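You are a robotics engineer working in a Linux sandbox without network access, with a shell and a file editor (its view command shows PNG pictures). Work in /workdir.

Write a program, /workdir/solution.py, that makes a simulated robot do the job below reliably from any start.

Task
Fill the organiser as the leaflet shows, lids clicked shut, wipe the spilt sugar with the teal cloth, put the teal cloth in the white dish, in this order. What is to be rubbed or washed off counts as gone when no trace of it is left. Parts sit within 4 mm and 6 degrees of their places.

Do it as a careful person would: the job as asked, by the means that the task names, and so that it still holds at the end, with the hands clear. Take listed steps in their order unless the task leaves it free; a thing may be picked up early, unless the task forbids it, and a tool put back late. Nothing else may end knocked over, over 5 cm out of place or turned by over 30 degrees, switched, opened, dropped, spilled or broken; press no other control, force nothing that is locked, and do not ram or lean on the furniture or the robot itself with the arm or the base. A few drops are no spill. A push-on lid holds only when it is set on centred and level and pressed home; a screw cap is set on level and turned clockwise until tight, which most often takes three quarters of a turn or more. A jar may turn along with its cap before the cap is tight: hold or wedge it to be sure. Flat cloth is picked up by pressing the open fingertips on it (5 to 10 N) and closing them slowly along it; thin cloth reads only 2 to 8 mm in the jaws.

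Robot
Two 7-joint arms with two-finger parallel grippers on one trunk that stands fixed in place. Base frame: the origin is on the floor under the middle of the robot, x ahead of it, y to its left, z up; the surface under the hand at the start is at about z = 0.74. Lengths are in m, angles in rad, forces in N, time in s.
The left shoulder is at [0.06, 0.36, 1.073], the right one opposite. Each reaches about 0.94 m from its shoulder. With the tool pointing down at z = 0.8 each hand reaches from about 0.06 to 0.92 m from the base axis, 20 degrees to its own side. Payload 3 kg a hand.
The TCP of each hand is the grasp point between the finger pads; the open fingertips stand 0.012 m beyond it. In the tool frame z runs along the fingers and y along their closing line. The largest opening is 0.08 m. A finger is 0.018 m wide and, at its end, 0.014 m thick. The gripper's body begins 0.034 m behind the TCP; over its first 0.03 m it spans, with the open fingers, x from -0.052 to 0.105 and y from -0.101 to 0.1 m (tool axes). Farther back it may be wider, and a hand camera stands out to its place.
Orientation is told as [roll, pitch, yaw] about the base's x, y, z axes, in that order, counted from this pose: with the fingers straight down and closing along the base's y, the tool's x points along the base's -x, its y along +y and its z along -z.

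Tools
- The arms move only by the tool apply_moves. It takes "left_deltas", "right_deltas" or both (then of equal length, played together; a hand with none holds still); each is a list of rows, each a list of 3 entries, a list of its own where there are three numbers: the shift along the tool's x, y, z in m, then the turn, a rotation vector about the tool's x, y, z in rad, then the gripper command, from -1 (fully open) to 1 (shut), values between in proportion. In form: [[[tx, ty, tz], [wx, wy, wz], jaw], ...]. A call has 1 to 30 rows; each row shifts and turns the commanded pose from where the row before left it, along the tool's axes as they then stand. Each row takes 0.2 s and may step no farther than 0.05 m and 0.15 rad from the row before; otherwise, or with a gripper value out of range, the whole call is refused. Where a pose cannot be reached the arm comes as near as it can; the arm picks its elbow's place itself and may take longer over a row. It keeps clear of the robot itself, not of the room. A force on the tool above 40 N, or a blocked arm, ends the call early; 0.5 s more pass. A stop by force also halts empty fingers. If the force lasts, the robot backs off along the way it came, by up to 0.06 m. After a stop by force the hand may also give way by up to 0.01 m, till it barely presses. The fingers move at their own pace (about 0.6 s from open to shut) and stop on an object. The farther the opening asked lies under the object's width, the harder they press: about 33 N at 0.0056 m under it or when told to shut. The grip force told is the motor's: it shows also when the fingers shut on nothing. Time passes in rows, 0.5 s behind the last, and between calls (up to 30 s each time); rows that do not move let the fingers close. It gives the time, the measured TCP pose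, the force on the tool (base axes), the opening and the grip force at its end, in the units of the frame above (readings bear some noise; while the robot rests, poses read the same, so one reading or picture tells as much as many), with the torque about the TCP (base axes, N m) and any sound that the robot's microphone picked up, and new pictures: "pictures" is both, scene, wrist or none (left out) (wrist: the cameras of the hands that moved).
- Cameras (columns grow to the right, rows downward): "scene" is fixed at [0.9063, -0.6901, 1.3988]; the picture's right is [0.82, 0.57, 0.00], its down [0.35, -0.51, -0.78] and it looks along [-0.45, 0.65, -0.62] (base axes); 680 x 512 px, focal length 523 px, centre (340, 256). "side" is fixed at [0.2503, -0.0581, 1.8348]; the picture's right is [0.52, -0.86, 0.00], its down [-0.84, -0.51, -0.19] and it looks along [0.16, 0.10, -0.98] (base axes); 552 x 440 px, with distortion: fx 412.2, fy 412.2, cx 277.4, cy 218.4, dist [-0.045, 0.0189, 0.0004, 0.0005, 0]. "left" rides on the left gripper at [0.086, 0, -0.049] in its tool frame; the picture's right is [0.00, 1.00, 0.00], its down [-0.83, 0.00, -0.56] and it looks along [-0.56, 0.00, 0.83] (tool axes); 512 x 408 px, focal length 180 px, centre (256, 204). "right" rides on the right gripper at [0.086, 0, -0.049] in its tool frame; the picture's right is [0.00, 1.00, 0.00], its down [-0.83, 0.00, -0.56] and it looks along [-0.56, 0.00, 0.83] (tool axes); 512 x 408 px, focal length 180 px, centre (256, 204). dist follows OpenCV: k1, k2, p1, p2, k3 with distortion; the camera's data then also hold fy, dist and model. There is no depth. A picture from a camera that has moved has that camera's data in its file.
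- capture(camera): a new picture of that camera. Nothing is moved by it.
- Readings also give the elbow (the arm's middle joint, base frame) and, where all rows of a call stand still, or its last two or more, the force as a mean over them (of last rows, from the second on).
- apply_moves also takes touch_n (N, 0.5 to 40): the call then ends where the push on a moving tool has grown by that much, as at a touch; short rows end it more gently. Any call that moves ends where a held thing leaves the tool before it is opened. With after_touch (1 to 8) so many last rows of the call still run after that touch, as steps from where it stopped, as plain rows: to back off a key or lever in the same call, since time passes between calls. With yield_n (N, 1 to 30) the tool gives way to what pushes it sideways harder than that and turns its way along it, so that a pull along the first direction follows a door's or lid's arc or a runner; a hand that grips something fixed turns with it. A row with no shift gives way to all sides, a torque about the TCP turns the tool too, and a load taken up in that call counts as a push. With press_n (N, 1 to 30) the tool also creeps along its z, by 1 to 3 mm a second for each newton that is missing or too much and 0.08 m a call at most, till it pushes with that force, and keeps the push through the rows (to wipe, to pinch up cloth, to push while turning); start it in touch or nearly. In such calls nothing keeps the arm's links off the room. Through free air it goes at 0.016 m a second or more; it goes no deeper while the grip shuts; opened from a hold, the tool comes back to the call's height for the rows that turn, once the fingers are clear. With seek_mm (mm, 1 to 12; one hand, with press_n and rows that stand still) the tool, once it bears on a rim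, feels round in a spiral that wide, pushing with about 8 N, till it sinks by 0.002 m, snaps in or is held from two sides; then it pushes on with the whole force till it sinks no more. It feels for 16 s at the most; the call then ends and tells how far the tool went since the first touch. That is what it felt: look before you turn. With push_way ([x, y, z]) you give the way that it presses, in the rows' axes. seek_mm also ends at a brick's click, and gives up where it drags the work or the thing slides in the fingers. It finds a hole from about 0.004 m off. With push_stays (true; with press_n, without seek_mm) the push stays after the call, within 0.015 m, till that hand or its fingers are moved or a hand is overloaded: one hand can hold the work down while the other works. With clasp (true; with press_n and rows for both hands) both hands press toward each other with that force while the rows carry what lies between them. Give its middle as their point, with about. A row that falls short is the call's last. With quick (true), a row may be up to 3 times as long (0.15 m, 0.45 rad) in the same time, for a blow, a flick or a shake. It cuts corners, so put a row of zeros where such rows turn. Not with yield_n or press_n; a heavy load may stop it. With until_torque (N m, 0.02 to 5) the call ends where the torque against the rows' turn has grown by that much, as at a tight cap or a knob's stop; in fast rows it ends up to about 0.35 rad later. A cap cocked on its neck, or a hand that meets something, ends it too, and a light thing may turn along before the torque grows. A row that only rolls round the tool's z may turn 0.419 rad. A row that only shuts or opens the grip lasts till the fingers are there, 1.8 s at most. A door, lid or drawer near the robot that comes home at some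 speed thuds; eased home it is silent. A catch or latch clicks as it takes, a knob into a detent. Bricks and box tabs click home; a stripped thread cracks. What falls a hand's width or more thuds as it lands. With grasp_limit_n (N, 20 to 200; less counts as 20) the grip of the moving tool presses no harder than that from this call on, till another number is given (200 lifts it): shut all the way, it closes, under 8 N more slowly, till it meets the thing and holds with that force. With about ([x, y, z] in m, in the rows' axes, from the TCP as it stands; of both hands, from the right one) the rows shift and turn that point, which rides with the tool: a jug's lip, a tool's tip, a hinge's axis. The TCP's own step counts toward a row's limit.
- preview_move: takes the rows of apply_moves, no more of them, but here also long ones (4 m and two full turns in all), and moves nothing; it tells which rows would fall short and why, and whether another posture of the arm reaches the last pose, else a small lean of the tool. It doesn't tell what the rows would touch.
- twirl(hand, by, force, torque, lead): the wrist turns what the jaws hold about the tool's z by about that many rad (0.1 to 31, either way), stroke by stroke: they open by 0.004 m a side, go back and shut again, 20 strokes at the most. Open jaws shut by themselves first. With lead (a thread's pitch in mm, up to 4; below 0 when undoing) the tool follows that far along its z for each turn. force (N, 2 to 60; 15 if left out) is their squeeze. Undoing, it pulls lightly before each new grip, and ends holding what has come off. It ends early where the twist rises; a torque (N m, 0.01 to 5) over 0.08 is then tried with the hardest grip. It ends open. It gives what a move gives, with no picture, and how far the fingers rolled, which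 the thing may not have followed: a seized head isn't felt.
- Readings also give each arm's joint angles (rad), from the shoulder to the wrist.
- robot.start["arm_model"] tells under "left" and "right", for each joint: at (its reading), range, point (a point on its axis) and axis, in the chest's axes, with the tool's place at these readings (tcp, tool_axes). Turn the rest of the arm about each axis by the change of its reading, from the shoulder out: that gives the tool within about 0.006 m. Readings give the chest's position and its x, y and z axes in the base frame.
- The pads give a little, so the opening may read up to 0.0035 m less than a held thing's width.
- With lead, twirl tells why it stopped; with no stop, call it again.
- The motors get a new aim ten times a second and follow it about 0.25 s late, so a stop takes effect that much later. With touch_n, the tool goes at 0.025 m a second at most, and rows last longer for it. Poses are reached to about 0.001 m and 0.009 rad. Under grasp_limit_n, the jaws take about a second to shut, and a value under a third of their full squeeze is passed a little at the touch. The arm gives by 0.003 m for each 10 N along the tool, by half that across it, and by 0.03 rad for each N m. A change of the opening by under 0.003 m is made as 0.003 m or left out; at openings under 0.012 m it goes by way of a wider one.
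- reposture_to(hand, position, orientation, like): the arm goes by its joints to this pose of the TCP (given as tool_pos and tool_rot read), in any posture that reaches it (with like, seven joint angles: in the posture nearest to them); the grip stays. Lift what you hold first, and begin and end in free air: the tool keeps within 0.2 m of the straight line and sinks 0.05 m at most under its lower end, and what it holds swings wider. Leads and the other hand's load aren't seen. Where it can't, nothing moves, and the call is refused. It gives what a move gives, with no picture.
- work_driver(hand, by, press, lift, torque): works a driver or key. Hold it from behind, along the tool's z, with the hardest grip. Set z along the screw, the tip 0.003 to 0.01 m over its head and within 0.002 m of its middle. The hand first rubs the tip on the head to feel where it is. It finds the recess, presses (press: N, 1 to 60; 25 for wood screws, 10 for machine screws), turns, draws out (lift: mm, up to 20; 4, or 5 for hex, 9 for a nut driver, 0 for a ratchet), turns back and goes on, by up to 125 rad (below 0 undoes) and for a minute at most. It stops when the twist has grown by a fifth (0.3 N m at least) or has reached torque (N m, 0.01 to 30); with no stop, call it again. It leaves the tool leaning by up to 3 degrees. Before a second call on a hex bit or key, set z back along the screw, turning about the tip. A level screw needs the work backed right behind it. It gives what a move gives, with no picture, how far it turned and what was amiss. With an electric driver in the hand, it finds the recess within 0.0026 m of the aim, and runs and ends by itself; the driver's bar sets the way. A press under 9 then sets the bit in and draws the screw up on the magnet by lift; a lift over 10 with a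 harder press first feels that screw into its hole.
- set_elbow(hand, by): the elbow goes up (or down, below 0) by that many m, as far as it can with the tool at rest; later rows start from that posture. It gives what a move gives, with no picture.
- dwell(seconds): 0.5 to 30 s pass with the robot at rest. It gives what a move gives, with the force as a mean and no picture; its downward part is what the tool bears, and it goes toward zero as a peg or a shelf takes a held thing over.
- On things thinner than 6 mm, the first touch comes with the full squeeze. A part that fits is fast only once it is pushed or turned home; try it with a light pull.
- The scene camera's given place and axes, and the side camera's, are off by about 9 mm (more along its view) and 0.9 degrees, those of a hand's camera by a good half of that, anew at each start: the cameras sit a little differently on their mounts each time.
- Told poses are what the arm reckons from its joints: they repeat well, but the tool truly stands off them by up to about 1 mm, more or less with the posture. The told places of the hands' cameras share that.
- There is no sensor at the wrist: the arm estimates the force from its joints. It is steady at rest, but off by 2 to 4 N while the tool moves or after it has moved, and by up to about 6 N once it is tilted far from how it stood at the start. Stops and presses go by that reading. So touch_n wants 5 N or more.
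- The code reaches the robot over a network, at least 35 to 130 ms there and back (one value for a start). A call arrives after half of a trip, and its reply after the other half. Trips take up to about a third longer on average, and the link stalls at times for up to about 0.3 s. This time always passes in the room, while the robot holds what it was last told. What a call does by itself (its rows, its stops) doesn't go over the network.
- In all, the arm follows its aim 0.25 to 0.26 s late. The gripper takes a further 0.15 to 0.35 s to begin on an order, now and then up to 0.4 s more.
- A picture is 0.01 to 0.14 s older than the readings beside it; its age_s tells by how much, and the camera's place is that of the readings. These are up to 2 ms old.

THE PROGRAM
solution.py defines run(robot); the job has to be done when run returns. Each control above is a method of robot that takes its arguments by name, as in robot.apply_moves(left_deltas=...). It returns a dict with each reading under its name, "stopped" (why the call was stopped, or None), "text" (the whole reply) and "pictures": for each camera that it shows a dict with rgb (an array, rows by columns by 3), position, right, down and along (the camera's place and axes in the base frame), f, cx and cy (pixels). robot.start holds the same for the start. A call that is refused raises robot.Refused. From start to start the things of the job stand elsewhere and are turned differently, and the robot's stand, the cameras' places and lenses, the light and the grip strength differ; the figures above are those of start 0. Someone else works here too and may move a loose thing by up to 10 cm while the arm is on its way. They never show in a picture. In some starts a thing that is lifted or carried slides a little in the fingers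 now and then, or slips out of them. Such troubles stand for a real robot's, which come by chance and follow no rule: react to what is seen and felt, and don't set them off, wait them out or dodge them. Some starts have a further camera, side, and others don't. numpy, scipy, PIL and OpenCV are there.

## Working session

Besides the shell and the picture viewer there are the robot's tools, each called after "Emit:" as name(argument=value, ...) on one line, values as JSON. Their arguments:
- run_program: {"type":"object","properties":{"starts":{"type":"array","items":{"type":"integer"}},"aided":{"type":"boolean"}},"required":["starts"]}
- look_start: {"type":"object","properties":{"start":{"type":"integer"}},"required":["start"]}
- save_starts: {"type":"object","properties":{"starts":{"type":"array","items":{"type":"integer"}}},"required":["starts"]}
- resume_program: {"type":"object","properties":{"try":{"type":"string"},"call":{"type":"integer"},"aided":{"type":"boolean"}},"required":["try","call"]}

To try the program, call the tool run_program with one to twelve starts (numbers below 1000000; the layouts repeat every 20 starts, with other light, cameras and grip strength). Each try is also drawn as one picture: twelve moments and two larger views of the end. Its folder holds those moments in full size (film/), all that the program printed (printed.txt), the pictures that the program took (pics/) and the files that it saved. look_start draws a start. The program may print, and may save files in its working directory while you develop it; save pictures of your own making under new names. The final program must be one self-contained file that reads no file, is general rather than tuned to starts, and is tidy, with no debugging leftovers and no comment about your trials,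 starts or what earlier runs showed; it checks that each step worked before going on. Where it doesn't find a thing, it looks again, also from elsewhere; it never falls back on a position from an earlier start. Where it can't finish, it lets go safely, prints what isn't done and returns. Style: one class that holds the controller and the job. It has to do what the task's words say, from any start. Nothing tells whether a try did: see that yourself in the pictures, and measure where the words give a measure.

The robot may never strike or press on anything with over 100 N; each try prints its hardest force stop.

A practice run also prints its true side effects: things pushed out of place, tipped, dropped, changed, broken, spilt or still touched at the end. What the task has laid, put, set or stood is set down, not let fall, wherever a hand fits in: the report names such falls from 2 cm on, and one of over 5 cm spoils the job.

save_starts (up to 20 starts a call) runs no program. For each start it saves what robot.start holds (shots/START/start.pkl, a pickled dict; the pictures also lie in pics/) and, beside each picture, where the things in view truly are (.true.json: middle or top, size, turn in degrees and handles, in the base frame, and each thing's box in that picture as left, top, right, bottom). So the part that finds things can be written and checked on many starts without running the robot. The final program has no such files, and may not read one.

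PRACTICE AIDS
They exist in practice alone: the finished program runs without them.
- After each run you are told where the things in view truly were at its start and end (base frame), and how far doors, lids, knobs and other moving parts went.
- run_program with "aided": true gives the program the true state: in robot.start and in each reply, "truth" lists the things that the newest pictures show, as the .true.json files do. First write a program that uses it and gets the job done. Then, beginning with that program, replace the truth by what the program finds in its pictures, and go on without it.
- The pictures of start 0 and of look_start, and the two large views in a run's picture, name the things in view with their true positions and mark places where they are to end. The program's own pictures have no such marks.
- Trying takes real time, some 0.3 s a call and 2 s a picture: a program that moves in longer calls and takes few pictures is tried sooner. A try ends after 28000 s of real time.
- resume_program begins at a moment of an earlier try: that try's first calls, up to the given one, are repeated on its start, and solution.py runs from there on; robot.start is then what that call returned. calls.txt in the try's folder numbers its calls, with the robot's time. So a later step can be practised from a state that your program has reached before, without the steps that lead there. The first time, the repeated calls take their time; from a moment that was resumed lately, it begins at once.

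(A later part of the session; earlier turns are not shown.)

```bash
cd /workdir && cat src/a_geometry.py src/c_planning.py
```

```text
"""Fill the table organiser, wipe up the spilt sugar and put the cloth in the dish.

Everything is found with the two hand cameras, which are first calibrated on the
organiser's tray. Lengths are in metres and angles in radians. A pose is a 4 x 4
matrix; a thing's own frame has its origin in the middle of its underside.
"""

import functools
import itertools
from collections import Counter, defaultdict
from types import SimpleNamespace

import cv2
import numpy as np
from scipy.ndimage import map_coordinates, maximum_filter1d
from scipy.sparse.csgraph import connected_components
from scipy.spatial import ConvexHull, cKDTree
from scipy.spatial.transform import Rotation

# ---------------------------------------------------------------------------- poses

FINGERS_DOWN = np.diag([-1.0, 1.0, -1.0, 1.0])


def pose_of(position=(0, 0, 0), roll=0.0, pitch=0.0, yaw=0.0):
    """Pose from a position and turns about the base's x, y and z axes."""
    pose = np.eye(4)
    pose[:3, :3] = Rotation.from_euler("xyz", [roll, pitch, yaw]).as_matrix()
    pose[:3, 3] = position
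    return pose


def tool_pose(position, yaw=0.0, tilt=0.0, roll=0.0):
    """Pose of a hand that points down, leaning by tilt about its closing line."""
    return pose_of(position, roll, tilt, yaw) @ FINGERS_DOWN


def small_motion(step):
    """Pose from a shift and a rotation vector."""
    pose = np.eye(4)
    pose[:3, :3] = Rotation.from_rotvec(step[3:]).as_matrix()
    pose[:3, 3] = step[:3]
    return pose


def shifted(pose, shift):
    moved = pose.copy()
    moved[:3, 3] += shift
    return moved


def raised(pose, height):
    return shifted(pose, (0, 0, height))


def inverse(pose):
    return np.linalg.inv(pose)


def transform(pose, points):
    return points @ pose[:3, :3].T + pose[:3, 3]


def heading(pose):
    return np.arctan2(pose[1, 0], pose[0, 0])


def wrapped(angle, period=2 * np.pi):
    return (angle + period / 2) % period - period / 2


def unit(vectors):
    return vectors / (np.linalg.norm(vectors, axis=-1, keepdims=True) + 1e-12)


# --------------------------------------------------------------------------- shapes

def circle(radius, z, centre=(0, 0), count=36):
    angles = np.arange(count) * 2 * np.pi / count
    return np.column_stack([centre[0] + radius * np.cos(angles),
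                            centre[1] + radius * np.sin(angles), np.full(count, z)])


def rectangle(length, width, z, centre=(0, 0)):
    corners = np.array([(1, 1), (-1, 1), (-1, -1), (1, -1)]) * (length / 2, width / 2)
    return np.column_stack([corners + centre, np.full(4, z)])


def along_loop(corners, spacing):
    """Evenly spaced points on a closed polygon, and the polygon's direction at each."""
    sides = np.roll(corners, -1, axis=0) - corners
    lengths = np.linalg.norm(sides, axis=1)
    ends = np.cumsum(lengths)
    count = max(4, round(ends[-1] / spacing))
    marks = (np.arange(count) + 0.5) * ends[-1] / count
    side = np.searchsorted(ends, marks)
    share = 1 - (ends[side] - marks) / lengths[side]
    return corners[side] + share[:, None] * sides[side], unit(sides[side])


def edge_samples(points, directions, face, other_face):
    """Rows of a point on an edge, the edge's direction and its two faces' normals."""
    return np.stack(np.broadcast_arrays(points, directions, face, other_face), axis=1)


def rim(corners, facing=1):
    """Edge samples round the mouth of a hollow that opens up (1) or down (-1)."""
    points, directions = along_loop(corners, 0.004)
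    return edge_samples(points, directions, (0, 0, facing), np.cross((0, 0, 1), directions))


def solid(*loops, colour=None, spacing=0.004):
    """Convex solid round some corner loops, with samples of its edges and shuffled surface."""
    corners = np.vstack(loops)
    hull = ConvexHull(corners)
    faces = hull.equations[:, :3]
    points, normals, edges = [], [], []
    for index, (triangle, face) in enumerate(zip(corners[hull.simplices], faces)):
        a, b, c = triangle
        steps = int(np.ceil(max(np.linalg.norm([b - a, c - a, c - b], axis=1)) / spacing * 2))
        u, v = np.triu_indices(steps + 1)
        points.append(a + np.outer(u / steps, b - a) + np.outer(1 - v / steps, c - a))
        normals.append(np.tile(face, (len(u), 1)))
        for start, end, neighbour in zip((b, c, a), (c, a, b), hull.neighbors[index]):
            if neighbour > index and face @ faces[neighbour] < 0.9999:
                count = max(1, round(np.linalg.norm(end - start) / spacing))
                marks = start + np.outer((np.arange(count) + 0.5) / count, end - start)
                edges.append(edge_samples(marks, unit(end - start), face, faces[neighbour]))
    points, normals = np.vstack(points), np.vstack(normals)
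    kept = np.unique(np.round(points / spacing).astype(int), axis=0, return_index=True)[1]
    kept = np.random.default_rng(0).permutation(kept)
    return SimpleNamespace(corners=corners, planes=np.unique(hull.equations.round(7), axis=0),
                           points=points[kept], normals=normals[kept], edges=np.vstack(edges),
                           colour=colour)


def block(length, width, bottom, top, colour=None, centre=(0, 0)):
    return solid(rectangle(length, width, bottom, centre),
                 rectangle(length, width, top, centre), colour=colour)


def lathed(*profile, colour=None):
    return solid(*(circle(radius, z) for radius, z in profile), colour=colour)


def cloud(*solids):
    """Points on the faces and edges of some solids."""
    sharp = [piece.edges[(piece.edges[:, 2] * piece.edges[:, 3]).sum(axis=1) < 0.9, 0]
             for piece in solids]
    return np.vstack([piece.points for piece in solids] + sharp)


def shape(*solids, rims=(), hollow=None, turn=0.0, contrast=0.6):
    """A thing made of solids; it looks the same after a turn by `turn` (0: any turn).

    hollow: the outline of its open top or underside, and a loop that shows through it.
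    contrast: how plainly its edges and colours show in a good picture.
    """
    points = cloud(*solids)
    centre = (points.min(axis=0) + points.max(axis=0)) / 2
    if hollow:
        mouth, inside = hollow
        facing = np.sign(mouth[0, 2] - inside[0, 2])
        hollow = SimpleNamespace(mouth=mouth, inside=rim(inside, facing), facing=facing)
    return SimpleNamespace(
        solids=solids, rims=rims, hollow=hollow, turn=turn, points=points, centre=centre,
        radius=np.linalg.norm(points - centre, axis=1).max(), height=points[:, 2].max(),
        contrast=contrast)


def cruet(body, cap):
    return shape(lathed((0.019, 0), (0.020, 0.003), (0.020, 0.0465), (0.0108, 0.0685), colour=body),
                 lathed((0.0147, 0.0685), (0.0147, 0.082), (0.010, 0.086), colour=cap),
                 contrast=0.38)


TABLE = 0.74
TRAY_TOP = 0.018
POCKET_FLOOR = 0.006
POCKETS = (rectangle(0.061, 0.133, TRAY_TOP, (0.034, 0.043)),
           circle(0.029, TRAY_TOP, (0.034, -0.078)), circle(0.021, TRAY_TOP, (-0.040, 0.078)),
           circle(0.021, TRAY_TOP, (-0.040, 0.0)), circle(0.018, TRAY_TOP, (-0.040, -0.078)))
SHAPES = {
    "tray": shape(block(0.148, 0.240, 0, TRAY_TOP, "birch"),
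                  block(0.022, 0.022, 0.005, 0.008, "red", (-0.040, 0.078)),
                  block(0.022, 0.022, 0.005, 0.008, "yellow", (-0.040, 0.0)),
                  turn=2 * np.pi, rims=[rim(pocket) for pocket in POCKETS]),
    "leaflet": shape(solid(rectangle(0.193, 0.42, 0.004), rectangle(0.002, 0.42, 0.265, (0.055, 0)),
                           colour="white", spacing=0.006), turn=2 * np.pi),
    "dish": shape(solid(*(circle(0.016, z, corner[:2], 16) for z in (0, 0.016)
                          for corner in rectangle(0.138, 0.128, 0)), colour="white"), turn=np.pi),
    "cloth": shape(block(0.11, 0.11, 0, 0.014, "teal"), turn=np.pi),
    "gathered cloth": shape(block(0.13, 0.08, -0.02, 0.04, "teal"), turn=np.pi),
    "holder": shape(block(0.131, 0.059, 0, 0.016, "black"),
                    block(0.123, 0.051, 0.016, 0.0295, "black"), turn=np.pi,
                    rims=(rim(rectangle(0.117, 0.045, 0.0295)),),
                    hollow=(rectangle(0.117, 0.045, 0.0295), rectangle(0.117, 0.045, 0.003))),
    "pack": shape(block(0.1115, 0.0405, 0, 0.045, "tissue"), turn=np.pi),
    "squeezed pack": shape(block(0.1115, 0.0375, 0, 0.045, "tissue"), turn=np.pi),
    "cover": shape(block(0.131, 0.0584, 0, 0.0436, "black"), turn=np.pi,
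                   rims=(rim(circle(0.012, 0.0436) * (3.23, 1, 1)),),
                   hollow=(rectangle(0.125, 0.053, 0), circle(0.012, 0.042) * (3.23, 1, 1))),
    "flask": shape(lathed((0.0265, 0), (0.028, 0.004), (0.028, 0.0945), colour="peach"),
                   lathed((0.028, 0.0945), (0.028, 0.112), colour="black"),
                   lathed((0.028, 0.112), (0.028, 0.120), colour="peach"), contrast=0.46),
    "soy": cruet("dark", "red"),
    "vinegar": cruet("amber", "yellow"),
    "pot": shape(lathed((0.0148, 0), (0.0168, 0.0015), (0.0168, 0.0445), colour="green"),
                 lathed((0.0143, 0.0445), (0.0143, 0.0535), colour="green"),
                 lathed((0.0125, 0.0535), (0.011, 0.061)), contrast=0.38),
    "cap": shape(lathed((0.0175, 0), (0.0175, 0.022), (0.015, 0.024), colour="white"),
                 hollow=(circle(0.0147, 0), circle(0.0147, 0.021))),
}
TOP_MARKS = {  # a top's middle and border, and the least ratio of their shares of red light
    "pack": (circle(0.004, 0.045) * (10, 1, 1),
             along_loop(rectangle(0.1, 0.033, 0.045), 0.008)[0], 1.15),
    "cap": (circle(0.007, 0.024), circle(0.016, 0.024), 0.85),
}

LEAN_STEP = np.pi / 20
FROM_ABOVE = LEAN_STEP * np.arange(-6, 7)
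FROM_ASIDE = LEAN_STEP * np.array([-12, -10, -8, 8, 10, 12])
FROM_BELOW = LEAN_STEP * np.array([-16, -15, -14, 14, 15, 16])
HALF_WAY = LEAN_STEP * np.array([-6, -5, -4, 4, 5, 6])


def grip(depth, width, x=0.0, y=0.0, yaw=0.0, roll=0.0, leans=FROM_ABOVE, cost=0.0):
    """Where a part, turned by the roll, may be taken, the fingertips down to the height `depth`."""
    return SimpleNamespace(depth=depth, width=width, x=x, y=y, yaw=yaw, roll=roll, leans=leans,
                           cost=cost)


def box_grips(name, end, depth, width, depth_from_below):
    """A box is taken across its middle or near an end; at a corner if it lies on its side."""
    length, breadth, height = 2 * SHAPES[name].points.max(axis=0) * (1, 1, 0.5)
    grips = [grip(depth, width)]
    for sign in (-1, 1):
        grips += [grip(depth, width, sign * end, cost=1.5),
                  grip(depth_from_below, breadth, sign * end, leans=FROM_BELOW)]
        grips += [grip(breadth / 2 - 0.019, height, sign * (length / 2 - 0.0065), -height / 2, yaw,
                       np.pi / 2, HALF_WAY) for yaw in (0, np.pi)]
    return grips


def part(seat, grips, sink=TRAY_TOP - POCKET_FLOOR, base="tray", squeeze=40, press=None):
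    """A part's seat in the tray's frame, its grips, and how far it sinks into or over its base.

    For a lid, press is the opening of the fingers with which their tips press it home.
    """
    return SimpleNamespace(seat=pose_of(seat, yaw=np.pi / 2), grips=grips, sink=sink, base=base,
                           squeeze=squeeze, press=press)


WALL_GRIPS = [grip(0.0195, 0.003, x, y, yaw, leans=FROM_ABOVE[3:-3], cost=2.5) for x, y, yaw in (
    (0, 0.024, 0), (0, -0.024, 0), (0.060, 0, np.pi / 2), (-0.060, 0, np.pi / 2))]
CRUET_GRIPS = [grip(0.067, 0.029), grip(0.027, 0.040, leans=FROM_ASIDE)]
PARTS = {  # in the leaflet's order
    "holder": part((0.034, 0.043, POCKET_FLOOR),
                   box_grips("holder", 0.048, 0.0195, 0.051, 0.020) + WALL_GRIPS),
    "pack": part((0.034, 0.043, POCKET_FLOOR + 0.003),
                 box_grips("pack", 0.040, 0.031, 0.041, 0.022),
                 sink=0.027, base="holder", squeeze=20),
    "cover": part((0.034, 0.043, POCKET_FLOOR + 0.016),
                  box_grips("cover", 0.048, 0.018, 0.059, 0.026),
                  sink=0.033, base="holder", press=0.028),
    "flask": part((0.034, -0.078, POCKET_FLOOR),
                  [grip(0.0955, 0.056), grip(0.058, 0.056, leans=FROM_ASIDE)]),
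    "soy": part((-0.040, 0.078, POCKET_FLOOR), CRUET_GRIPS),
    "vinegar": part((-0.040, 0.0, POCKET_FLOOR), CRUET_GRIPS),
    "pot": part((-0.040, -0.078, POCKET_FLOOR),
                [grip(0.029, 0.034), grip(0.024, 0.034, leans=FROM_ASIDE)]),
    "cap": part((-0.040, -0.078, POCKET_FLOOR + 0.0445),
                [grip(0.0058, 0.035), grip(0.012, 0.035, leans=FROM_ASIDE),
                 grip(0.018, 0.035, leans=FROM_BELOW)],
                sink=0.017, base="pot", press=0.0),
}
CLOTH_GRIPS = [grip(0.003, 0.056, leans=[lean], cost=3 * abs(lean)) for lean in FROM_ABOVE[3:-3]]

# ------------------------------------------------------------------------ the robot

HANDS = {"left": 1, "right": -1}
SHOULDERS = {hand: np.array([0.06, 0.36 * side, 1.073]) for hand, side in HANDS.items()}
UPPER_ARM = 0.327
FOREARM = 0.393
FULL_OPENING = 0.08
FINGERTIP = 0.012
PAD_MIDDLE = 0.0035
CAMERA_TILT = 0.597
CAMERA_MOUNT = pose_of((0.086, 0, -0.0492), pitch=-CAMERA_TILT) @ pose_of(yaw=np.pi / 2)
PALM = solid(rectangle(0.044, 0.202, -0.034), rectangle(0.060, 0.204, -0.105), spacing=0.007)
HAND_POINTS = cloud(
    PALM,
    block(0.024, 0.032, -0.080, -0.044, centre=(-0.040, 0)),
    solid(rectangle(0.002, 0.03, -0.046, (0.094, 0)), rectangle(0.036, 0.03, -0.063, (0.091, 0)),
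          rectangle(0.07, 0.014, -0.085, (0.062, 0))),
    solid(rectangle(0.09, 0.18, -0.105), rectangle(0.09, 0.18, -0.150), spacing=0.015))
FINGER = (block(0.018, 0.014, -0.005, FINGERTIP, centre=(0, 0.007)),
          solid(rectangle(0.018, 0.006, -0.005, (0, 0.011)),
                rectangle(0.021, 0.014, -0.022, (0, 0.020)),
                rectangle(0.021, 0.014, -0.036, (0, 0.020))))
FINGER_POINTS = cloud(*FINGER)
WRIST_POINTS = np.vstack([circle(0.07 * np.cos(angle), -0.07 * np.sin(angle), count=12)
                          for angle in (0, 0.5, 1, 1.4)])


def finger_poses(opening):
    """The two fingers' poses in the tool's frame."""
    return pose_of((0, opening / 2, 0)), pose_of((0, -opening / 2, 0), yaw=np.pi)


def tip_depth(lean):
    """How far the fingertips of a leaning hand stand out beyond its TCP, downward."""
    return FINGERTIP * np.cos(lean) + 0.009 * abs(np.sin(lean)) * np.sign(np.cos(lean).round(3))


def hand_points(opening):
    """Points on the hand and its fingers, in the tool's frame."""
    return np.vstack([HAND_POINTS, *(transform(finger, FINGER_POINTS)
                                     for finger in finger_poses(opening))])


def wrist_centre(hand, pose):
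    """About where the arm's wrist is when its tool stands at the pose."""
    along = pose[:3, 2]
    top = pose[:3, 3] - 0.207 * along
    inward = SHOULDERS[hand] - top
    return top + 0.088 * unit(inward - (inward @ along) * along)


def forearm_axis(hand, wrist, offset=0.0):
    """The direction from the wrist to an elbow that is kept high, raised by an angle."""
    inward = SHOULDERS[hand] - wrist
< truncated lines 333-428 >
...late(heights, disc) for disc in discs])


def headroom(terrain, hand, pose, body):
    """How far a body that rides on the tool stays over the terrain, for each of the gaps."""
    points = np.vstack([transform(pose, body), forearm_points(hand, pose)])
    return (points[:, 2:] - terrain[cells_of(points)]).min(axis=0)


def pose_cost(terrain, hand, pose, body):
    """Cost of coming straight down to a pose: infinite if it is out of reach or blocked."""
    cost = max(strain(hand, raised(pose, height)) for height in (0, 0.1))
    if cost == np.inf:
        return cost
    clear = headroom(terrain, hand, pose, body) > 0.0025
    lean = np.arccos(np.clip(-pose[2, 2], -1, 1))
    return cost + 0.75 * lean + min(itertools.compress(GAP_COSTS.values(), clear), default=np.inf)


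def route(terrain, table, hand, start, end, body, floor):
    """The poses of a low way from start to end that clears the terrain and a floor."""
    line = [start, *waypoints(hand, start, end, 0.025)]
    sideways = unit(np.cross((0, 0, 1), end[:3, 3] - start[:3, 3]))
    terrain, ways = np.maximum(terrain[..., -1:], floor), []
    for bend in (0, -0.06, 0.06, -0.12, 0.12):
        way = [shifted(pose, sideways * bend * np.sin(angle))
               for pose, angle in zip(line, np.linspace(0, np.pi, len(line)))]
        heights = maximum_filter1d([
            pose[2, 3] + max(0, 0.018 - headroom(terrain, hand, pose, body)[0]) for pose in way], 3)
        heights = np.minimum(np.maximum.accumulate(heights),
                             np.maximum.accumulate(heights[::-1])[::-1])
        way = [raised(pose, height - pose[2, 3]) for pose, height in zip(way, heights)]
        overhang = 0 if table is None else max(0, *(0.06 - inset(table, pose[:3, 3]) for pose in way))
        ways.append((heights.mean() + 0.15 * abs(bend) + 2 * overhang
                     + 0.03 * max(min(10, strain(hand, pose)) for pose in way), way))
    way = min(ways, key=lambda entry: entry[0])[1]
    return [way[0], *way, way[-1], end]


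def viewpoints(terrain, hand, point, angles, aside=0.0):
    """Poses from which the hand's camera looks at a point; angles: turn, lean and distance.

    aside: how far from the fingers' side of the picture's middle the point is to show.
    """
    outward = (point - SHOULDERS[hand]) * (1, 1, 0)
    easiest = unit(outward) * 0.5 - outward
    terrain, poses = np.maximum(terrain, ABOVE_PARTS), []
    for turn, lean, distance in angles:
        tool = tool_pose((0, 0, 0), np.arctan2(outward[1], outward[0]) + turn, lean)
        camera = tool @ CAMERA_MOUNT @ pose_of(roll=aside)
        tool = shifted(tool, point - distance * camera[:3, 2] - camera[:3, 3])
        choices = (shifted(tool, share * easiest + (0, 0, rise))
                   for share in (0, 0.25, 0.5, 0.75, 1) for rise in (0, 0.04, 0.08))
        poses += itertools.islice((
            pose for pose in choices if strain(hand, pose) < 1
            and headroom(terrain, hand, pose, hand_points(FULL_OPENING))[-1] > 0.02), 1)
    return poses


def spins(name, step=np.pi / 18):
    """The turns about its upright axis that leave a thing looking the same."""
    return [pose_of(yaw=yaw) for yaw in np.arange(0, 2 * np.pi - 0.01, SHAPES[name].turn or step)]


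def hold_of(pose, width, cost):
    """A tool's pose on a part of some width, with the openings for taking and leaving it."""
    wide = min(FULL_OPENING, width + (0.024 if width > 0.01 else 0.016))
    return SimpleNamespace(pose=pose, width=width, cost=cost, wide=wide,
                           narrow=min(wide, width + 0.012))


@functools.cache
def holds(name):
    """The tool's poses in a part's frame at which the hand can hold it."""
    surface, found = cKDTree(SHAPES[name].points), []
    for way in PARTS[name].grips if name in PARTS else CLOTH_GRIPS:
        for lean in way.leans:
            pose = tool_pose((way.x, way.y, way.depth + tip_depth(lean)), way.yaw, lean)
            pose = pose_of(roll=-way.roll) @ shifted(pose, -PAD_MIDDLE * pose[:3, 2] * (1, 1, 0))
            if surface.query(transform(pose, HAND_POINTS))[0].min() > 0.004:
                found.append(hold_of(pose, way.width, way.cost))
    return found


def grasps(terrain, name, pose, wide, tilts=(0,)):
    """For each hand and hold, the best few tool poses on a part at this pose, with their costs.

    tilts: how far the part may be tipped from that pose, to settle into it once it is let go.
    """
    found = {}
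    for index, hold in enumerate(holds(name)):
        body = hand_points(hold.wide if wide else hold.narrow)
        for spin, tilt in itertools.product(spins(name), tilts):
            tool = pose @ spin @ hold.pose
            if tilt:
                tool = raised(tool @ pose_of(pitch=tilt), abs(tilt) * SHAPES[name].radius)
            if abs(tool[2, 1]) > (0.5 if SHAPES[name].turn else 0.12) or tool[2, 2] > -0.57:
                continue
            for hand in HANDS:
                if (cost := pose_cost(terrain, hand, tool, body) + 10 * abs(tilt)) < np.inf:
                    found.setdefault((hand, index), []).append((cost, tool))
    return {key: sorted(tools, key=lambda entry: entry[0])[:5] for key, tools in found.items()}


def transfers(name, picks, places, extra_cost=0.0, seat=False):
    """Plans that take a part from one of the picks to one of the places in the same hold."""
    plans = []
    for hand, index in sorted(picks.keys() & places.keys()):
        hold = holds(name)[index]
        for (pick_cost, pick), (place_cost, place) in itertools.product(picks[hand, index],
                                                                        places[hand, index]):
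            turn = abs(wrist_turn(hand, pick)[0] - wrist_turn(hand, place)[0])
            plans.append(SimpleNamespace(
                name=name, hand=hand, hold=hold, pick=pick, place=place, seat=seat,
                key=(name, hand, index),
                cost=pick_cost + place_cost + hold.cost + 0.1 * turn + extra_cost))
    return plans


def free_spots(terrain, table, start, end, radius, count):
    """Some bare places on the table, as near as may be to the way from start to end."""
    grid = np.mgrid[0.2:1:0.02, -0.7:0.7:0.02, TABLE:1].reshape(3, -1).T
    disc = np.vstack([circle(radius * share, 0, count=16) for share in (0, 0.33, 0.67, 1)])
    bare = terrain[cells_of(grid[:, None] + disc)][..., -1].max(axis=1) < TABLE + 0.001
    grid, spots = grid[bare & (inset(table, grid) > radius + 0.04)], []
    detours = 1.2 * np.linalg.norm(grid - start, axis=1) + np.linalg.norm(grid - end, axis=1)
    for spot in grid[detours.argsort()]:
        if len(spots) < count and all(np.linalg.norm(spot - other) > 0.07 for other in spots):
            spots.append(spot)
    return spots


def seat_of(scene, name):
    return scene["tray"] @ PARTS[name].seat


def seat_terrain(scene, name):
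    """The terrain round a part's seat, without the parts that are stacked there."""
    seat = PARTS[name].seat[:2, 3]
    stack = itertools.takewhile(name.__ne__, PARTS)
    return terrain_of(scene, name, *(other for other in stack if (PARTS[other].seat[:2, 3] == seat).all()))


def seat_plans(scene, name):
    """Plans that take a part straight to its seat."""
    picks = grasps(terrain_of(scene, name), name, scene[name], wide=True)
    places = grasps(seat_terrain(scene, name), name, seat_of(scene, name), wide=False)
    return transfers(name, picks, places, seat=True)


def relay_plans(scene, table, name, tipped=False):
    """Plans that set a part down where it can be taken anew, on its cheapest way to its seat."""
    terrain, seat, radius = terrain_of(scene, name), seat_of(scene, name), SHAPES[name].radius
    picks = grasps(terrain, name, scene[name], wide=True)
    if not picks:
        return []
    middle = transform(scene[name], SHAPES[name].centre)
    turns = UPRIGHT if scene[name][2, 2] > 0.9 else (*UPRIGHT, (0, np.pi / 2))
    spots = free_spots(terrain, table, middle, seat[:3, 3], radius, 5)
    spots += free_spots(terrain, table, BETWEEN_HANDS, BETWEEN_HANDS, radius + 0.02, 4)
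    stops = []
    for spot, rest in itertools.product(spots, rests(name, np.pi / 6, turns)):
        places = onward = grasps(terrain, name, shifted(rest, spot), wide=True)
        if tipped:
            places = {**grasps(terrain, name, shifted(rest, spot), True, (-LEAN_STEP, LEAN_STEP)),
                      **onward}
        stops.append(SimpleNamespace(places=places, picks=onward, way=np.linalg.norm(spot - middle)))

    seats = grasps(seat_terrain(scene, name), name, seat, wide=False)
    remaining = defaultdict(lambda: np.inf, {key: tools[0][0] for key, tools in seats.items()})
    for _, stop in itertools.product(range(4), stops):
        stop.cost = REGRASP_COST + min((tools[0][0] + holds(name)[key[1]].cost + remaining[key]
                                        for key, tools in stop.picks.items()), default=np.inf)
        for key, tools in stop.places.items():
            remaining[key] = min(remaining[key], tools[0][0] + stop.cost)
    return [plan for stop in stops if stop.cost < np.inf
            for plan in transfers(name, picks, stop.places, stop.cost + 3 * stop.way)]


def pinch(points, tool):
    """The hold that shutting fingers get on a thing's points, about at a pose; None if poor."""
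    local = transform(inverse(tool), points)
    beside = np.abs(local[:, [0, 2]] - (0, PAD_MIDDLE)).max(axis=1) - 0.008
    between = local[beside < 0]
    if len(between) < 4:
        return None
    low, high = between[:, 1].min(), between[:, 1].max()
    bulge = np.ptp(local[beside < 0.004, 1]) - (high - low)
    sides = between[between[:, 1] < low + 0.001], between[between[:, 1] > high - 0.001]
    skew = cKDTree(sides[0][:, [0, 2]]).query(sides[1][:, [0, 2]])[0].min()
    hold = hold_of(tool @ pose_of((0, (low + high) / 2, 0)), high - low, 1000 * bulge + 200 * skew)
    hold.wide = hold.narrow
    if not 0.02 < hold.width < FULL_OPENING - 0.01 or hold.cost > 3:
        return None
    hand = transform(hold.pose, hand_points(hold.wide))
    return hold if cKDTree(points).query(hand)[0].min() > 0.003 else None


def rough_plans(scene, name):
    """Plans that pinch a part anyhow, only to lift it out of where it lies."""
    terrain, model, plans = terrain_of(scene, name), SHAPES[name], []
    points, middle = transform(scene[name], model.points), transform(scene[name], model.centre)
    axis = scene[name][:3, np.ptp(model.points, axis=0).argmax()]
    for index, (share, rise, yaw, lean) in enumerate(itertools.product(
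            (0, -0.25, 0.25, -0.5, 0.5), (0, 0.004, 0.008), np.arange(24) * np.pi / 12,
            (0, -0.3, 0.3, -0.6, 0.6))):
        place = middle + share * model.radius * axis + (0, 0, rise)
        for hand in HANDS if (hold := pinch(points, tool_pose(place, yaw, lean))) else ():
            cost = pose_cost(terrain, hand, hold.pose, hand_points(hold.wide))
            if cost < np.inf:
                plans.append(SimpleNamespace(
                    name=name, hand=hand, hold=hold, pick=hold.pose, place=hold.pose,
                    cost=cost + hold.cost + 4 * abs(share) + 300 * rise, key=(name, "rough", index)))
    return plans


def drag_plans(scene, table, name):
    """Plans that draw a part into the open with the shut fingertips on its top."""
    terrain, heights, body = terrain_of(scene, name), heights_of(scene, name), hand_points(0)
    points = transform(scene[name], SHAPES[name].points)
    middle = transform(scene[name], SHAPES[name].centre)
    top = points[np.linalg.norm((points - middle)[:, :2], axis=1) < 0.01, 2].max()
    picks = [tool_pose((*middle[:2], top + tip_depth(lean)), yaw, lean)
             for yaw in np.arange(12) * np.pi / 6 for lean in FROM_ABOVE[3:-3:3]]
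    picks = [(cost, hand, pick) for hand in HANDS for pick in picks
             if (cost := pose_cost(terrain, hand, pick, body)) < np.inf]
    plans = []
    for way, shift in enumerate(circle(0.06, 0, count=16)):
        swept = points + np.linspace(0, 1, 8)[:, None, None] * shift
        blocked = (heights[cells_of(swept)] > swept[..., 2] + 0.003).mean(axis=1)
        crowding = (terrain[cells_of(swept[-1])][:, -1] > TABLE + 0.001).mean()
        if blocked.max() <= blocked[0] and inset(table, middle + shift) > 0.1:
            for cost, hand, pick in picks:
                place = shifted(pick, shift)
                cost += (pose_cost(terrain, hand, place, body) + 10 * crowding
                         + 10 * np.linalg.norm(middle + shift - BETWEEN_HANDS))
                if cost < np.inf:
                    plans.append(SimpleNamespace(name=name, hand=hand, pick=pick, place=place,
                                                 cost=cost, key=(name, "drag", way)))
    return plans


def press_plans(scene, name):
    """Plans that set the fingertips on the middle of a seated lid."""
    terrain, body, plans = seat_terrain(scene, name), hand_points(PARTS[name].press), []
    for hand, lean, spin in itertools.product(HANDS, FROM_ABOVE[2:-2], spins(name)):
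        pose = tool_pose((0, 0, 0), 0, lean)
        tip = transform(pose, np.array([-0.009 * np.sign(lean.round(3)), 0, FINGERTIP]))
        pose = scene[name] @ spin @ shifted(pose, (0, 0, SHAPES[name].height) - tip)
        if (cost := pose_cost(terrain, hand, raised(pose, -0.002), body)) < np.inf:
            plans.append(SimpleNamespace(hand=hand, pick=pose, place=pose, cost=cost + abs(lean),
                                         key=(name, hand, "press")))
    return plans


def cloth_plans(scene, goals, held=False):
    """Plans that take the cloth to one of the goals, from where it lies or from the hand."""
    terrain, plans = terrain_of(scene, "cloth", "dish"), []
    picks = None if held else grasps(terrain, "cloth", scene["cloth"], wide=True)
    for goal in goals:
        places = grasps(terrain, "cloth", goal, wide=False)
        plans += transfers("cloth", places if held else picks, places)
    return plans


def lanes(terrain, sugar, frame):
    """The turning points of a zigzag of the cloth over some points, across a frame's x axis.

    A lane ends early where the cloth would run into something.
    """
    def free(x, y):
        outline = transform(frame, along_loop(rectangle(0.11, 0.06, 0, (x, y)), 0.005)[0])
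        return terrain[cells_of(outline)][:, 0].max() < TABLE + 0.001

    local = transform(inverse(frame), sugar)
    (near, right, _), (far, left, _) = local.min(axis=0), local.max(axis=0)
    half = max(0.005, (far - near) / 2 - 0.025)
    ends = [left + 0.035, right - 0.035]
    corners = []
    for across in (near + far) / 2 + np.linspace(-half, half, 2 * int(np.ceil(half / 0.02))):
        for end in ends:
            stops = np.linspace(end, np.clip(end, right + 0.015, left - 0.015), 8)
            corners.append((across, next((y for y in stops if free(across, y)), stops[-1]), 0))
        ends.reverse()
    return transform(frame, np.array(corners))
```

```bash
cd /workdir && sed -n 1,330p src/d_job.py
```

```text
# -------------------------------------------------------------------------- the job

OVERVIEW = (((0.42, 0.30, 1.15), 0.55), ((0.60, 0.28, 1.15), 0.45), ((0.50, 0.18, 1.17), 0.0),
            ((0.47, 0.0, 1.15), 0.45))
OVERVIEW_TURNS = (0, 0.5, -0.5)
DEMANDS = (SURE, CONVINCING, CONVINCING, FAINT)  # the evidence needed, search after search
FIVE_SIDES = ((-1.5, 0.1, 0.30), (-0.7, 0.5, 0.26), (0, 0, 0.26), (0.7, 0.5, 0.30), (1.5, 0.1, 0.28))
THREE_SIDES = ((-0.9, 0.3, 0.28), (0, 0.3, 0.28), (0.9, 0.3, 0.28))
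FROM_HIGH = ((-1.4, 0.05, 0.34), (-0.5, 0.55, 0.31), (0.3, 0.05, 0.34), (1.4, 0.05, 0.34))
SEARCH_ORDER = ("leaflet", "dish", "cloth", "cover", "holder", "pack", "flask", "soy", "vinegar",
                "pot", "cap")
PRESSES = ((12, 0.001), (22, 0.001), (32, 0.001), (40, 0.001), (40, 0.003))
SHAKES = ((0.12, 0), (-0.12, 0.004), (0.2, 0.012), (-0.2, 0.012), (0.2, 0.012), (-0.2, 0.012))
IN_HAND = (0.002, 0.0005, 0.003, 0.003, 0.03, 0.003)
ON_MOUNT = (0.001, 0.001, 0.001, 0.002, 0.002, 0.002)
PARKED_JOINTS = [-0.67, -0.6, 0, 2.6, 0, 1.2, -0.67]
ATTEMPTS = 12
STEPS = {**{name: f"fit the {name}" for name in PARTS}, "sugar": "wipe up the sugar",
         "cloth": "put the cloth in the dish"}


class Job:
    """Drives the robot through the job. One hand works at a time; the other is parked."""

    def __init__(self, robot):
        self.robot = robot
        self.reading = robot.start
        self.hand = "left"
        self.openings = dict.fromkeys(HANDS, FULL_OPENING)
        self.corrections = dict.fromkeys(HANDS)
        self.table_colours = {hand: [] for hand in HANDS}
        self.table = None
        self.scene = {}
        self.held = None
        self.heard_click = False
        self.searches = Counter()
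        self.penalties = Counter()
        self.done = set()

    def run(self):
        try:
            self.survey()
            self.fill_organiser()
            self.wipe_up_sugar()
            self.put_cloth_in_dish()
        except (RuntimeError, self.robot.Refused) as problem:
            print(f"Stopped: {problem}.")
        try:
            self.let_go()
            self.park()
        except self.robot.Refused as problem:
            print(f"The hand could not be moved clear: {problem}")
        for name, step in STEPS.items():
            if name not in self.done:
                print(f"Not done: {step}.")

    # ---- moving

    def tool(self):
        roll, tilt, yaw = self.reading[f"{self.hand}_tool_rot"]
        return tool_pose(self.reading[f"{self.hand}_tool_pos"], yaw, tilt, roll)

    def width(self):
        return self.reading[f"{self.hand}_grip_width"]

    def jaw(self):
        return 1 - 2 * self.openings[self.hand] / FULL_OPENING

    def note(self, reading):
        self.reading = reading
        self.heard_click |= "snap" in reading["text"]

    def play(self, rows, **options):
        """Play rows with the working hand; False if they were stopped."""
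        for first in range(0, len(rows), 30):
            options[f"{self.hand}_deltas"] = rows[first:first + 30]
            self.note(self.robot.apply_moves(**options))
            if self.reading["stopped"]:
                return False
        return True

    def path(self, start, poses, pace, turn_pace=0.14):
        path = [start]
        for pose in poses:
            path += waypoints(self.hand, path[-1], pose, pace, turn_pace)
        return path

    def move(self, *poses, pace=0.04, **options):
        """Go through poses on straight lines; False if stopped."""
        path = self.path(self.tool(), poses, pace)
        return self.play(deltas(path + path[-1:], self.jaw()), **options)

    def lift(self, height):
        return self.move(raised(self.tool(), height), pace=0.02)

    def lower(self, start, pose, slow, pace=0.002):
        """Come straight down on a pose, slowly over the last part; True if something was met."""
        over = raised(pose, start[2, 3] - pose[2, 3])
        path = self.path(start, [over, over, raised(pose, min(slow, over[2, 3] - pose[2, 3]))], 0.008)
        return not self.play(deltas(path + self.path(path[-1], [pose], pace), self.jaw()), touch_n=7)

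    def set_opening(self, opening, **options):
        self.openings[self.hand] = opening
        self.play(deltas([np.eye(4)] * 2, self.jaw()), **options)

    def travel(self, end):
        """Go to a pose over the things on the table, low when loaded; False if it isn't reached."""
        if self.held:
            load = transform(self.held.pose, SHAPES[self.held.shape].points[::3])
            way = route(terrain_of(self.scene, self.held.name), self.table, self.hand, self.tool(),
                        end, np.vstack([hand_points(self.width()), load]), TABLE)
        else:
            way = route(terrain_of(self.scene), None, self.hand, self.tool(), end,
                        hand_points(FULL_OPENING), ABOVE_PARTS)
        return self.move(*way) and np.linalg.norm((self.tool() - end)[:3, 3]) < 0.015

    def park(self):
        """Move the working hand aside and, if its arm has wound up, unwind it."""
        side = HANDS[self.hand]
        place = (0.34, 0.58 * side, 1.10)
        if not self.travel(tool_pose(place)):
            self.lift(max(0, place[2] - self.tool()[2, 3]))
        if self.wound_up():
            self.note(self.robot.reposture_to(
                hand=self.hand, position=list(place), orientation=[0, 0, 0],
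                like=PARKED_JOINTS))

    def wound_up(self):
        angles = self.reading[f"{self.hand}_joint angles"]
        return abs(angles[2]) > 0.7 or abs(angles[4]) > 1.2 or angles[5] < 0

    def free_hands(self):
        """The hands that may move, the working one first."""
        return [self.hand] + [hand for hand in HANDS if hand != self.hand and not self.held]

    def use(self, hand):
        if not self.held and (hand != self.hand or self.wound_up()):
            self.park()
            self.hand = hand

    def reaches(self, *poses):
        """Whether the arm can come down on each of the poses in turn."""
        way = [step for pose in poses for step in (raised(pose, 0.12), pose, raised(pose, 0.12))]
        rows = deltas(self.path(self.tool(), way[:-1], 0.25, 0.9), self.jaw())
        return "fall short" not in self.robot.preview_move(**{f"{self.hand}_deltas": rows})["text"]

    def choose(self, plans):
        """The cheapest plan that the arm can follow, with its hand made ready; or else None."""
        for _ in range(20):
            if not plans:
                break
            best = min(plans, key=lambda plan: plan.cost + self.penalties[plan.key]
                       + 0.3 * (plan.hand != self.hand))
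            self.use(best.hand)
            if not self.reaches(best.pick):
                plans = [plan for plan in plans if plan.pick is not best.pick]
            elif not self.reaches(best.pick, best.place):
                plans = [plan for plan in plans if plan.place is not best.place]
            else:
                return best
            self.penalties[best.key] += 0.5
        return None

    # ---- looking

    def look(self):
        picture = self.robot.capture(camera=self.hand)["pictures"][self.hand]
        colours = self.table_colours[self.hand]
        if (colour := table_colour(picture["rgb"])) is not None:
            colours.append(colour)
        colours = np.array(colours or [TABLE_COLOUR])
        balance = np.median(colours / colours[:, 1:2], axis=0) * colours[-1, 1]
        view = make_view(self.hand, picture, balance, self.width(), self.corrections[self.hand])
        if self.held and self.held.name == "cloth":
            cloth = view.odds[..., [CHANNEL["teal"], CHANNEL["black"]]].max(axis=-1) > 150
            view.clear[cv2.dilate(np.uint8(cloth), None, iterations=4) > 0] = 0
        return view

    def look_from(self, poses):
        views = []
        for pose in poses:
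            self.travel(pose)
            views.append(self.look())
        return views

    def look_round(self, point, angles=THREE_SIDES):
        aside = 0.55 if self.held else 0
        return self.look_from(viewpoints(terrain_of(self.scene), self.hand, point, angles, aside))

    def overview(self, turn):
        """Pictures of the whole table from high up, with both cameras."""
        views = []
        for hand in self.free_hands():
            self.use(hand)
            for camera, tilt in OVERVIEW:
                pose = tool_pose((0, 0, 0), turn * HANDS[hand], tilt)
                camera = np.multiply(camera, (1, HANDS[hand], 1))
                views += self.look_from([shifted(pose, camera - (pose @ CAMERA_MOUNT)[:3, 3])])
        return views

    def survey(self):
        """Calibrate both cameras and find the table and everything on it."""
        for self.hand in HANDS:
            self.park()
        views = []
        for turn in OVERVIEW_TURNS:
            views += self.overview(turn)
            self.table = table_outline(views)
            if (all(self.recognise(name, views, self.table, 0) for name in ("leaflet", "tray"))
                    and all(self.calibrate(hand, views) for hand in self.free_hands())):
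                break
        else:
            raise RuntimeError("the organiser's tray was not found")
        self.table = table_outline(views)
        for name in [name for name in SEARCH_ORDER if not self.recognise(name, views, self.table)]:
            self.locate(name)

    def calibrate(self, hand, overview):
        """Find how a camera sits on its mount from the tray's edges; False if they don't fit."""
        self.use(hand)
        views = self.look_round(self.scene["tray"][:3, 3], FIVE_SIDES)
        views += [view for view in overview if view.hand == hand]
        scene, correction = self.scene, np.eye(4)
        for view in views:
            correct_view(view, None)
        for reaches in ((10, 8, 6, 4, 3), (4, 3, 2, 2)):
            scene, step = fit_scene(views, scene, {"tray": (0.02, 0.02, 0, 0, 0, 0.1)}, reaches,
                                    camera_slack=(0.01,) * 6)
            correction = correction @ step
            for view in views:
                correct_view(view, correction)
        if edge_hits(views, "tray", scene).mean() < 0.3:
            return False
        self.scene, self.corrections[hand] = scene, correction
        return True

    def recognise(self, name, views, area, least=CONVINCING):
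        """Put a thing into the scene where the views show it best; False if they don't."""
        others = {other: pose for other, pose in self.scene.items() if other != name}
        if name == "cloth":
            found = [(1, find_cloth(views, area.mean(axis=0), np.ptp(area, axis=0).max()))]
        else:
            views = [unexplained(view, others) for view in views]
            finder = find_fallen if name in PARTS and self.searches[name] else find_standing
            found = finder(views, name, others, self.table, area)
        score, pose = max(found, key=lambda entry: entry[0], default=(0, None))
        if score <= least or pose is None:
            return False
        self.scene[name] = pose
        return True

    def locate(self, name):
        """Look for a thing round its last place and, failing that, all over the table."""
        self.searches[name] += 1
        if name in self.scene and self.searches[name] % 4 and self.look_closely(name, SURE):
            return
        for turn, least in zip(OVERVIEW_TURNS, DEMANDS[1:]):
            self.recognise(name, self.overview(turn), self.table, FAINT)
            if name in self.scene and self.look_closely(name, least):
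                return
        raise RuntimeError(f"the {name} was not found")

    def look_closely(self, name, least):
        """Look for a thing, and at its neighbours, from high round its last place."""
        views, model = [], SHAPES[name]
        for _ in range(2):
            point = np.append(transform(self.scene[name], model.centre)[:2], TABLE + 0.03)
            self.use(min(HANDS, key=lambda hand: np.linalg.norm(point - SHOULDERS[hand])
                         + 0.2 * (hand != self.hand)))
            views += self.look_round(point, FROM_HIGH)
            area = point[:2] + np.array([[-1], [1]]) * (model.radius + 0.16)
            if not views or not self.recognise(name, views, area, least):
                return False
            if np.linalg.norm((transform(self.scene[name], model.centre) - point)[:2]) < 0.07:
                break
        self.find_missing(views, name)
        return True

    def find_missing(self, views, found):
        """Look for the parts that should show plainly in the views and don't; True if any."""
        missing = []
        for name in self.scene.keys() & PARTS.keys() - {found}:
            pose = self.scene[name]
            points = transform(pose, SHAPES[name].points[::20])
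            others = {other: place for other, place in self.scene.items() if other != name}
            plain = [view for view in views if in_sight(view, points, others).mean() > 0.7
                     and np.linalg.norm(pose[:3, 3] - view.pose[:3, 3]) < 0.45]
            if (plain and self.searches[name] < 2
                    and refit(plain, name, self.scene, resting_slack(name, pose, 0.002))[0] < FAINT):
                missing.append(name)
        for name in sorted(missing):
            self.locate(name)
        return bool(missing)

    def look_at_tray(self):
        """A picture whose camera and tool are placed by the tray's edges in it."""
        view = self.look()
        step = fit_scene([view], self.scene, {"tray": FIXED}, (4, 3, 2, 2), ON_MOUNT)[1]
        view.tool = view.pose @ step @ inverse(view.pose) @ view.tool
        view.pose = view.pose @ step
        return view

    # ---- the organiser

    def seated(self, name):
        error = inverse(seat_of(self.scene, name)) @ self.scene[name]
        turn = SHAPES[name].turn and wrapped(heading(error), SHAPES[name].turn)
        return (np.linalg.norm(transform(error, SHAPES[name].centre) - SHAPES[name].centre) < 0.004
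                and error[2, 2] > 0.996 and abs(turn) < 0.08)

    def next_part(self):
        """The first part in the leaflet's order that is still to be fitted, or else None."""
        self.done = {name for name in self.done if self.seated(name)}
        return next((name for name in PARTS if name not in self.done), None)

    def fill_organiser(self):
        attempts = Counter()
        while name := self.next_part() or self.inspect_organiser():
            attempts[name] += 1
            if attempts[name] > ATTEMPTS:
                raise RuntimeError(f"the {name} would not go into its place")
            if not self.seated(name):
                self.bring_on(name)
            if self.seated(name) and (PARTS[name].press is None or self.press_home(name)):
                self.done.add(name)

    def bring_on(self, name):
        """Take a part to its seat or, if that can't be done, to where it lies better."""
```

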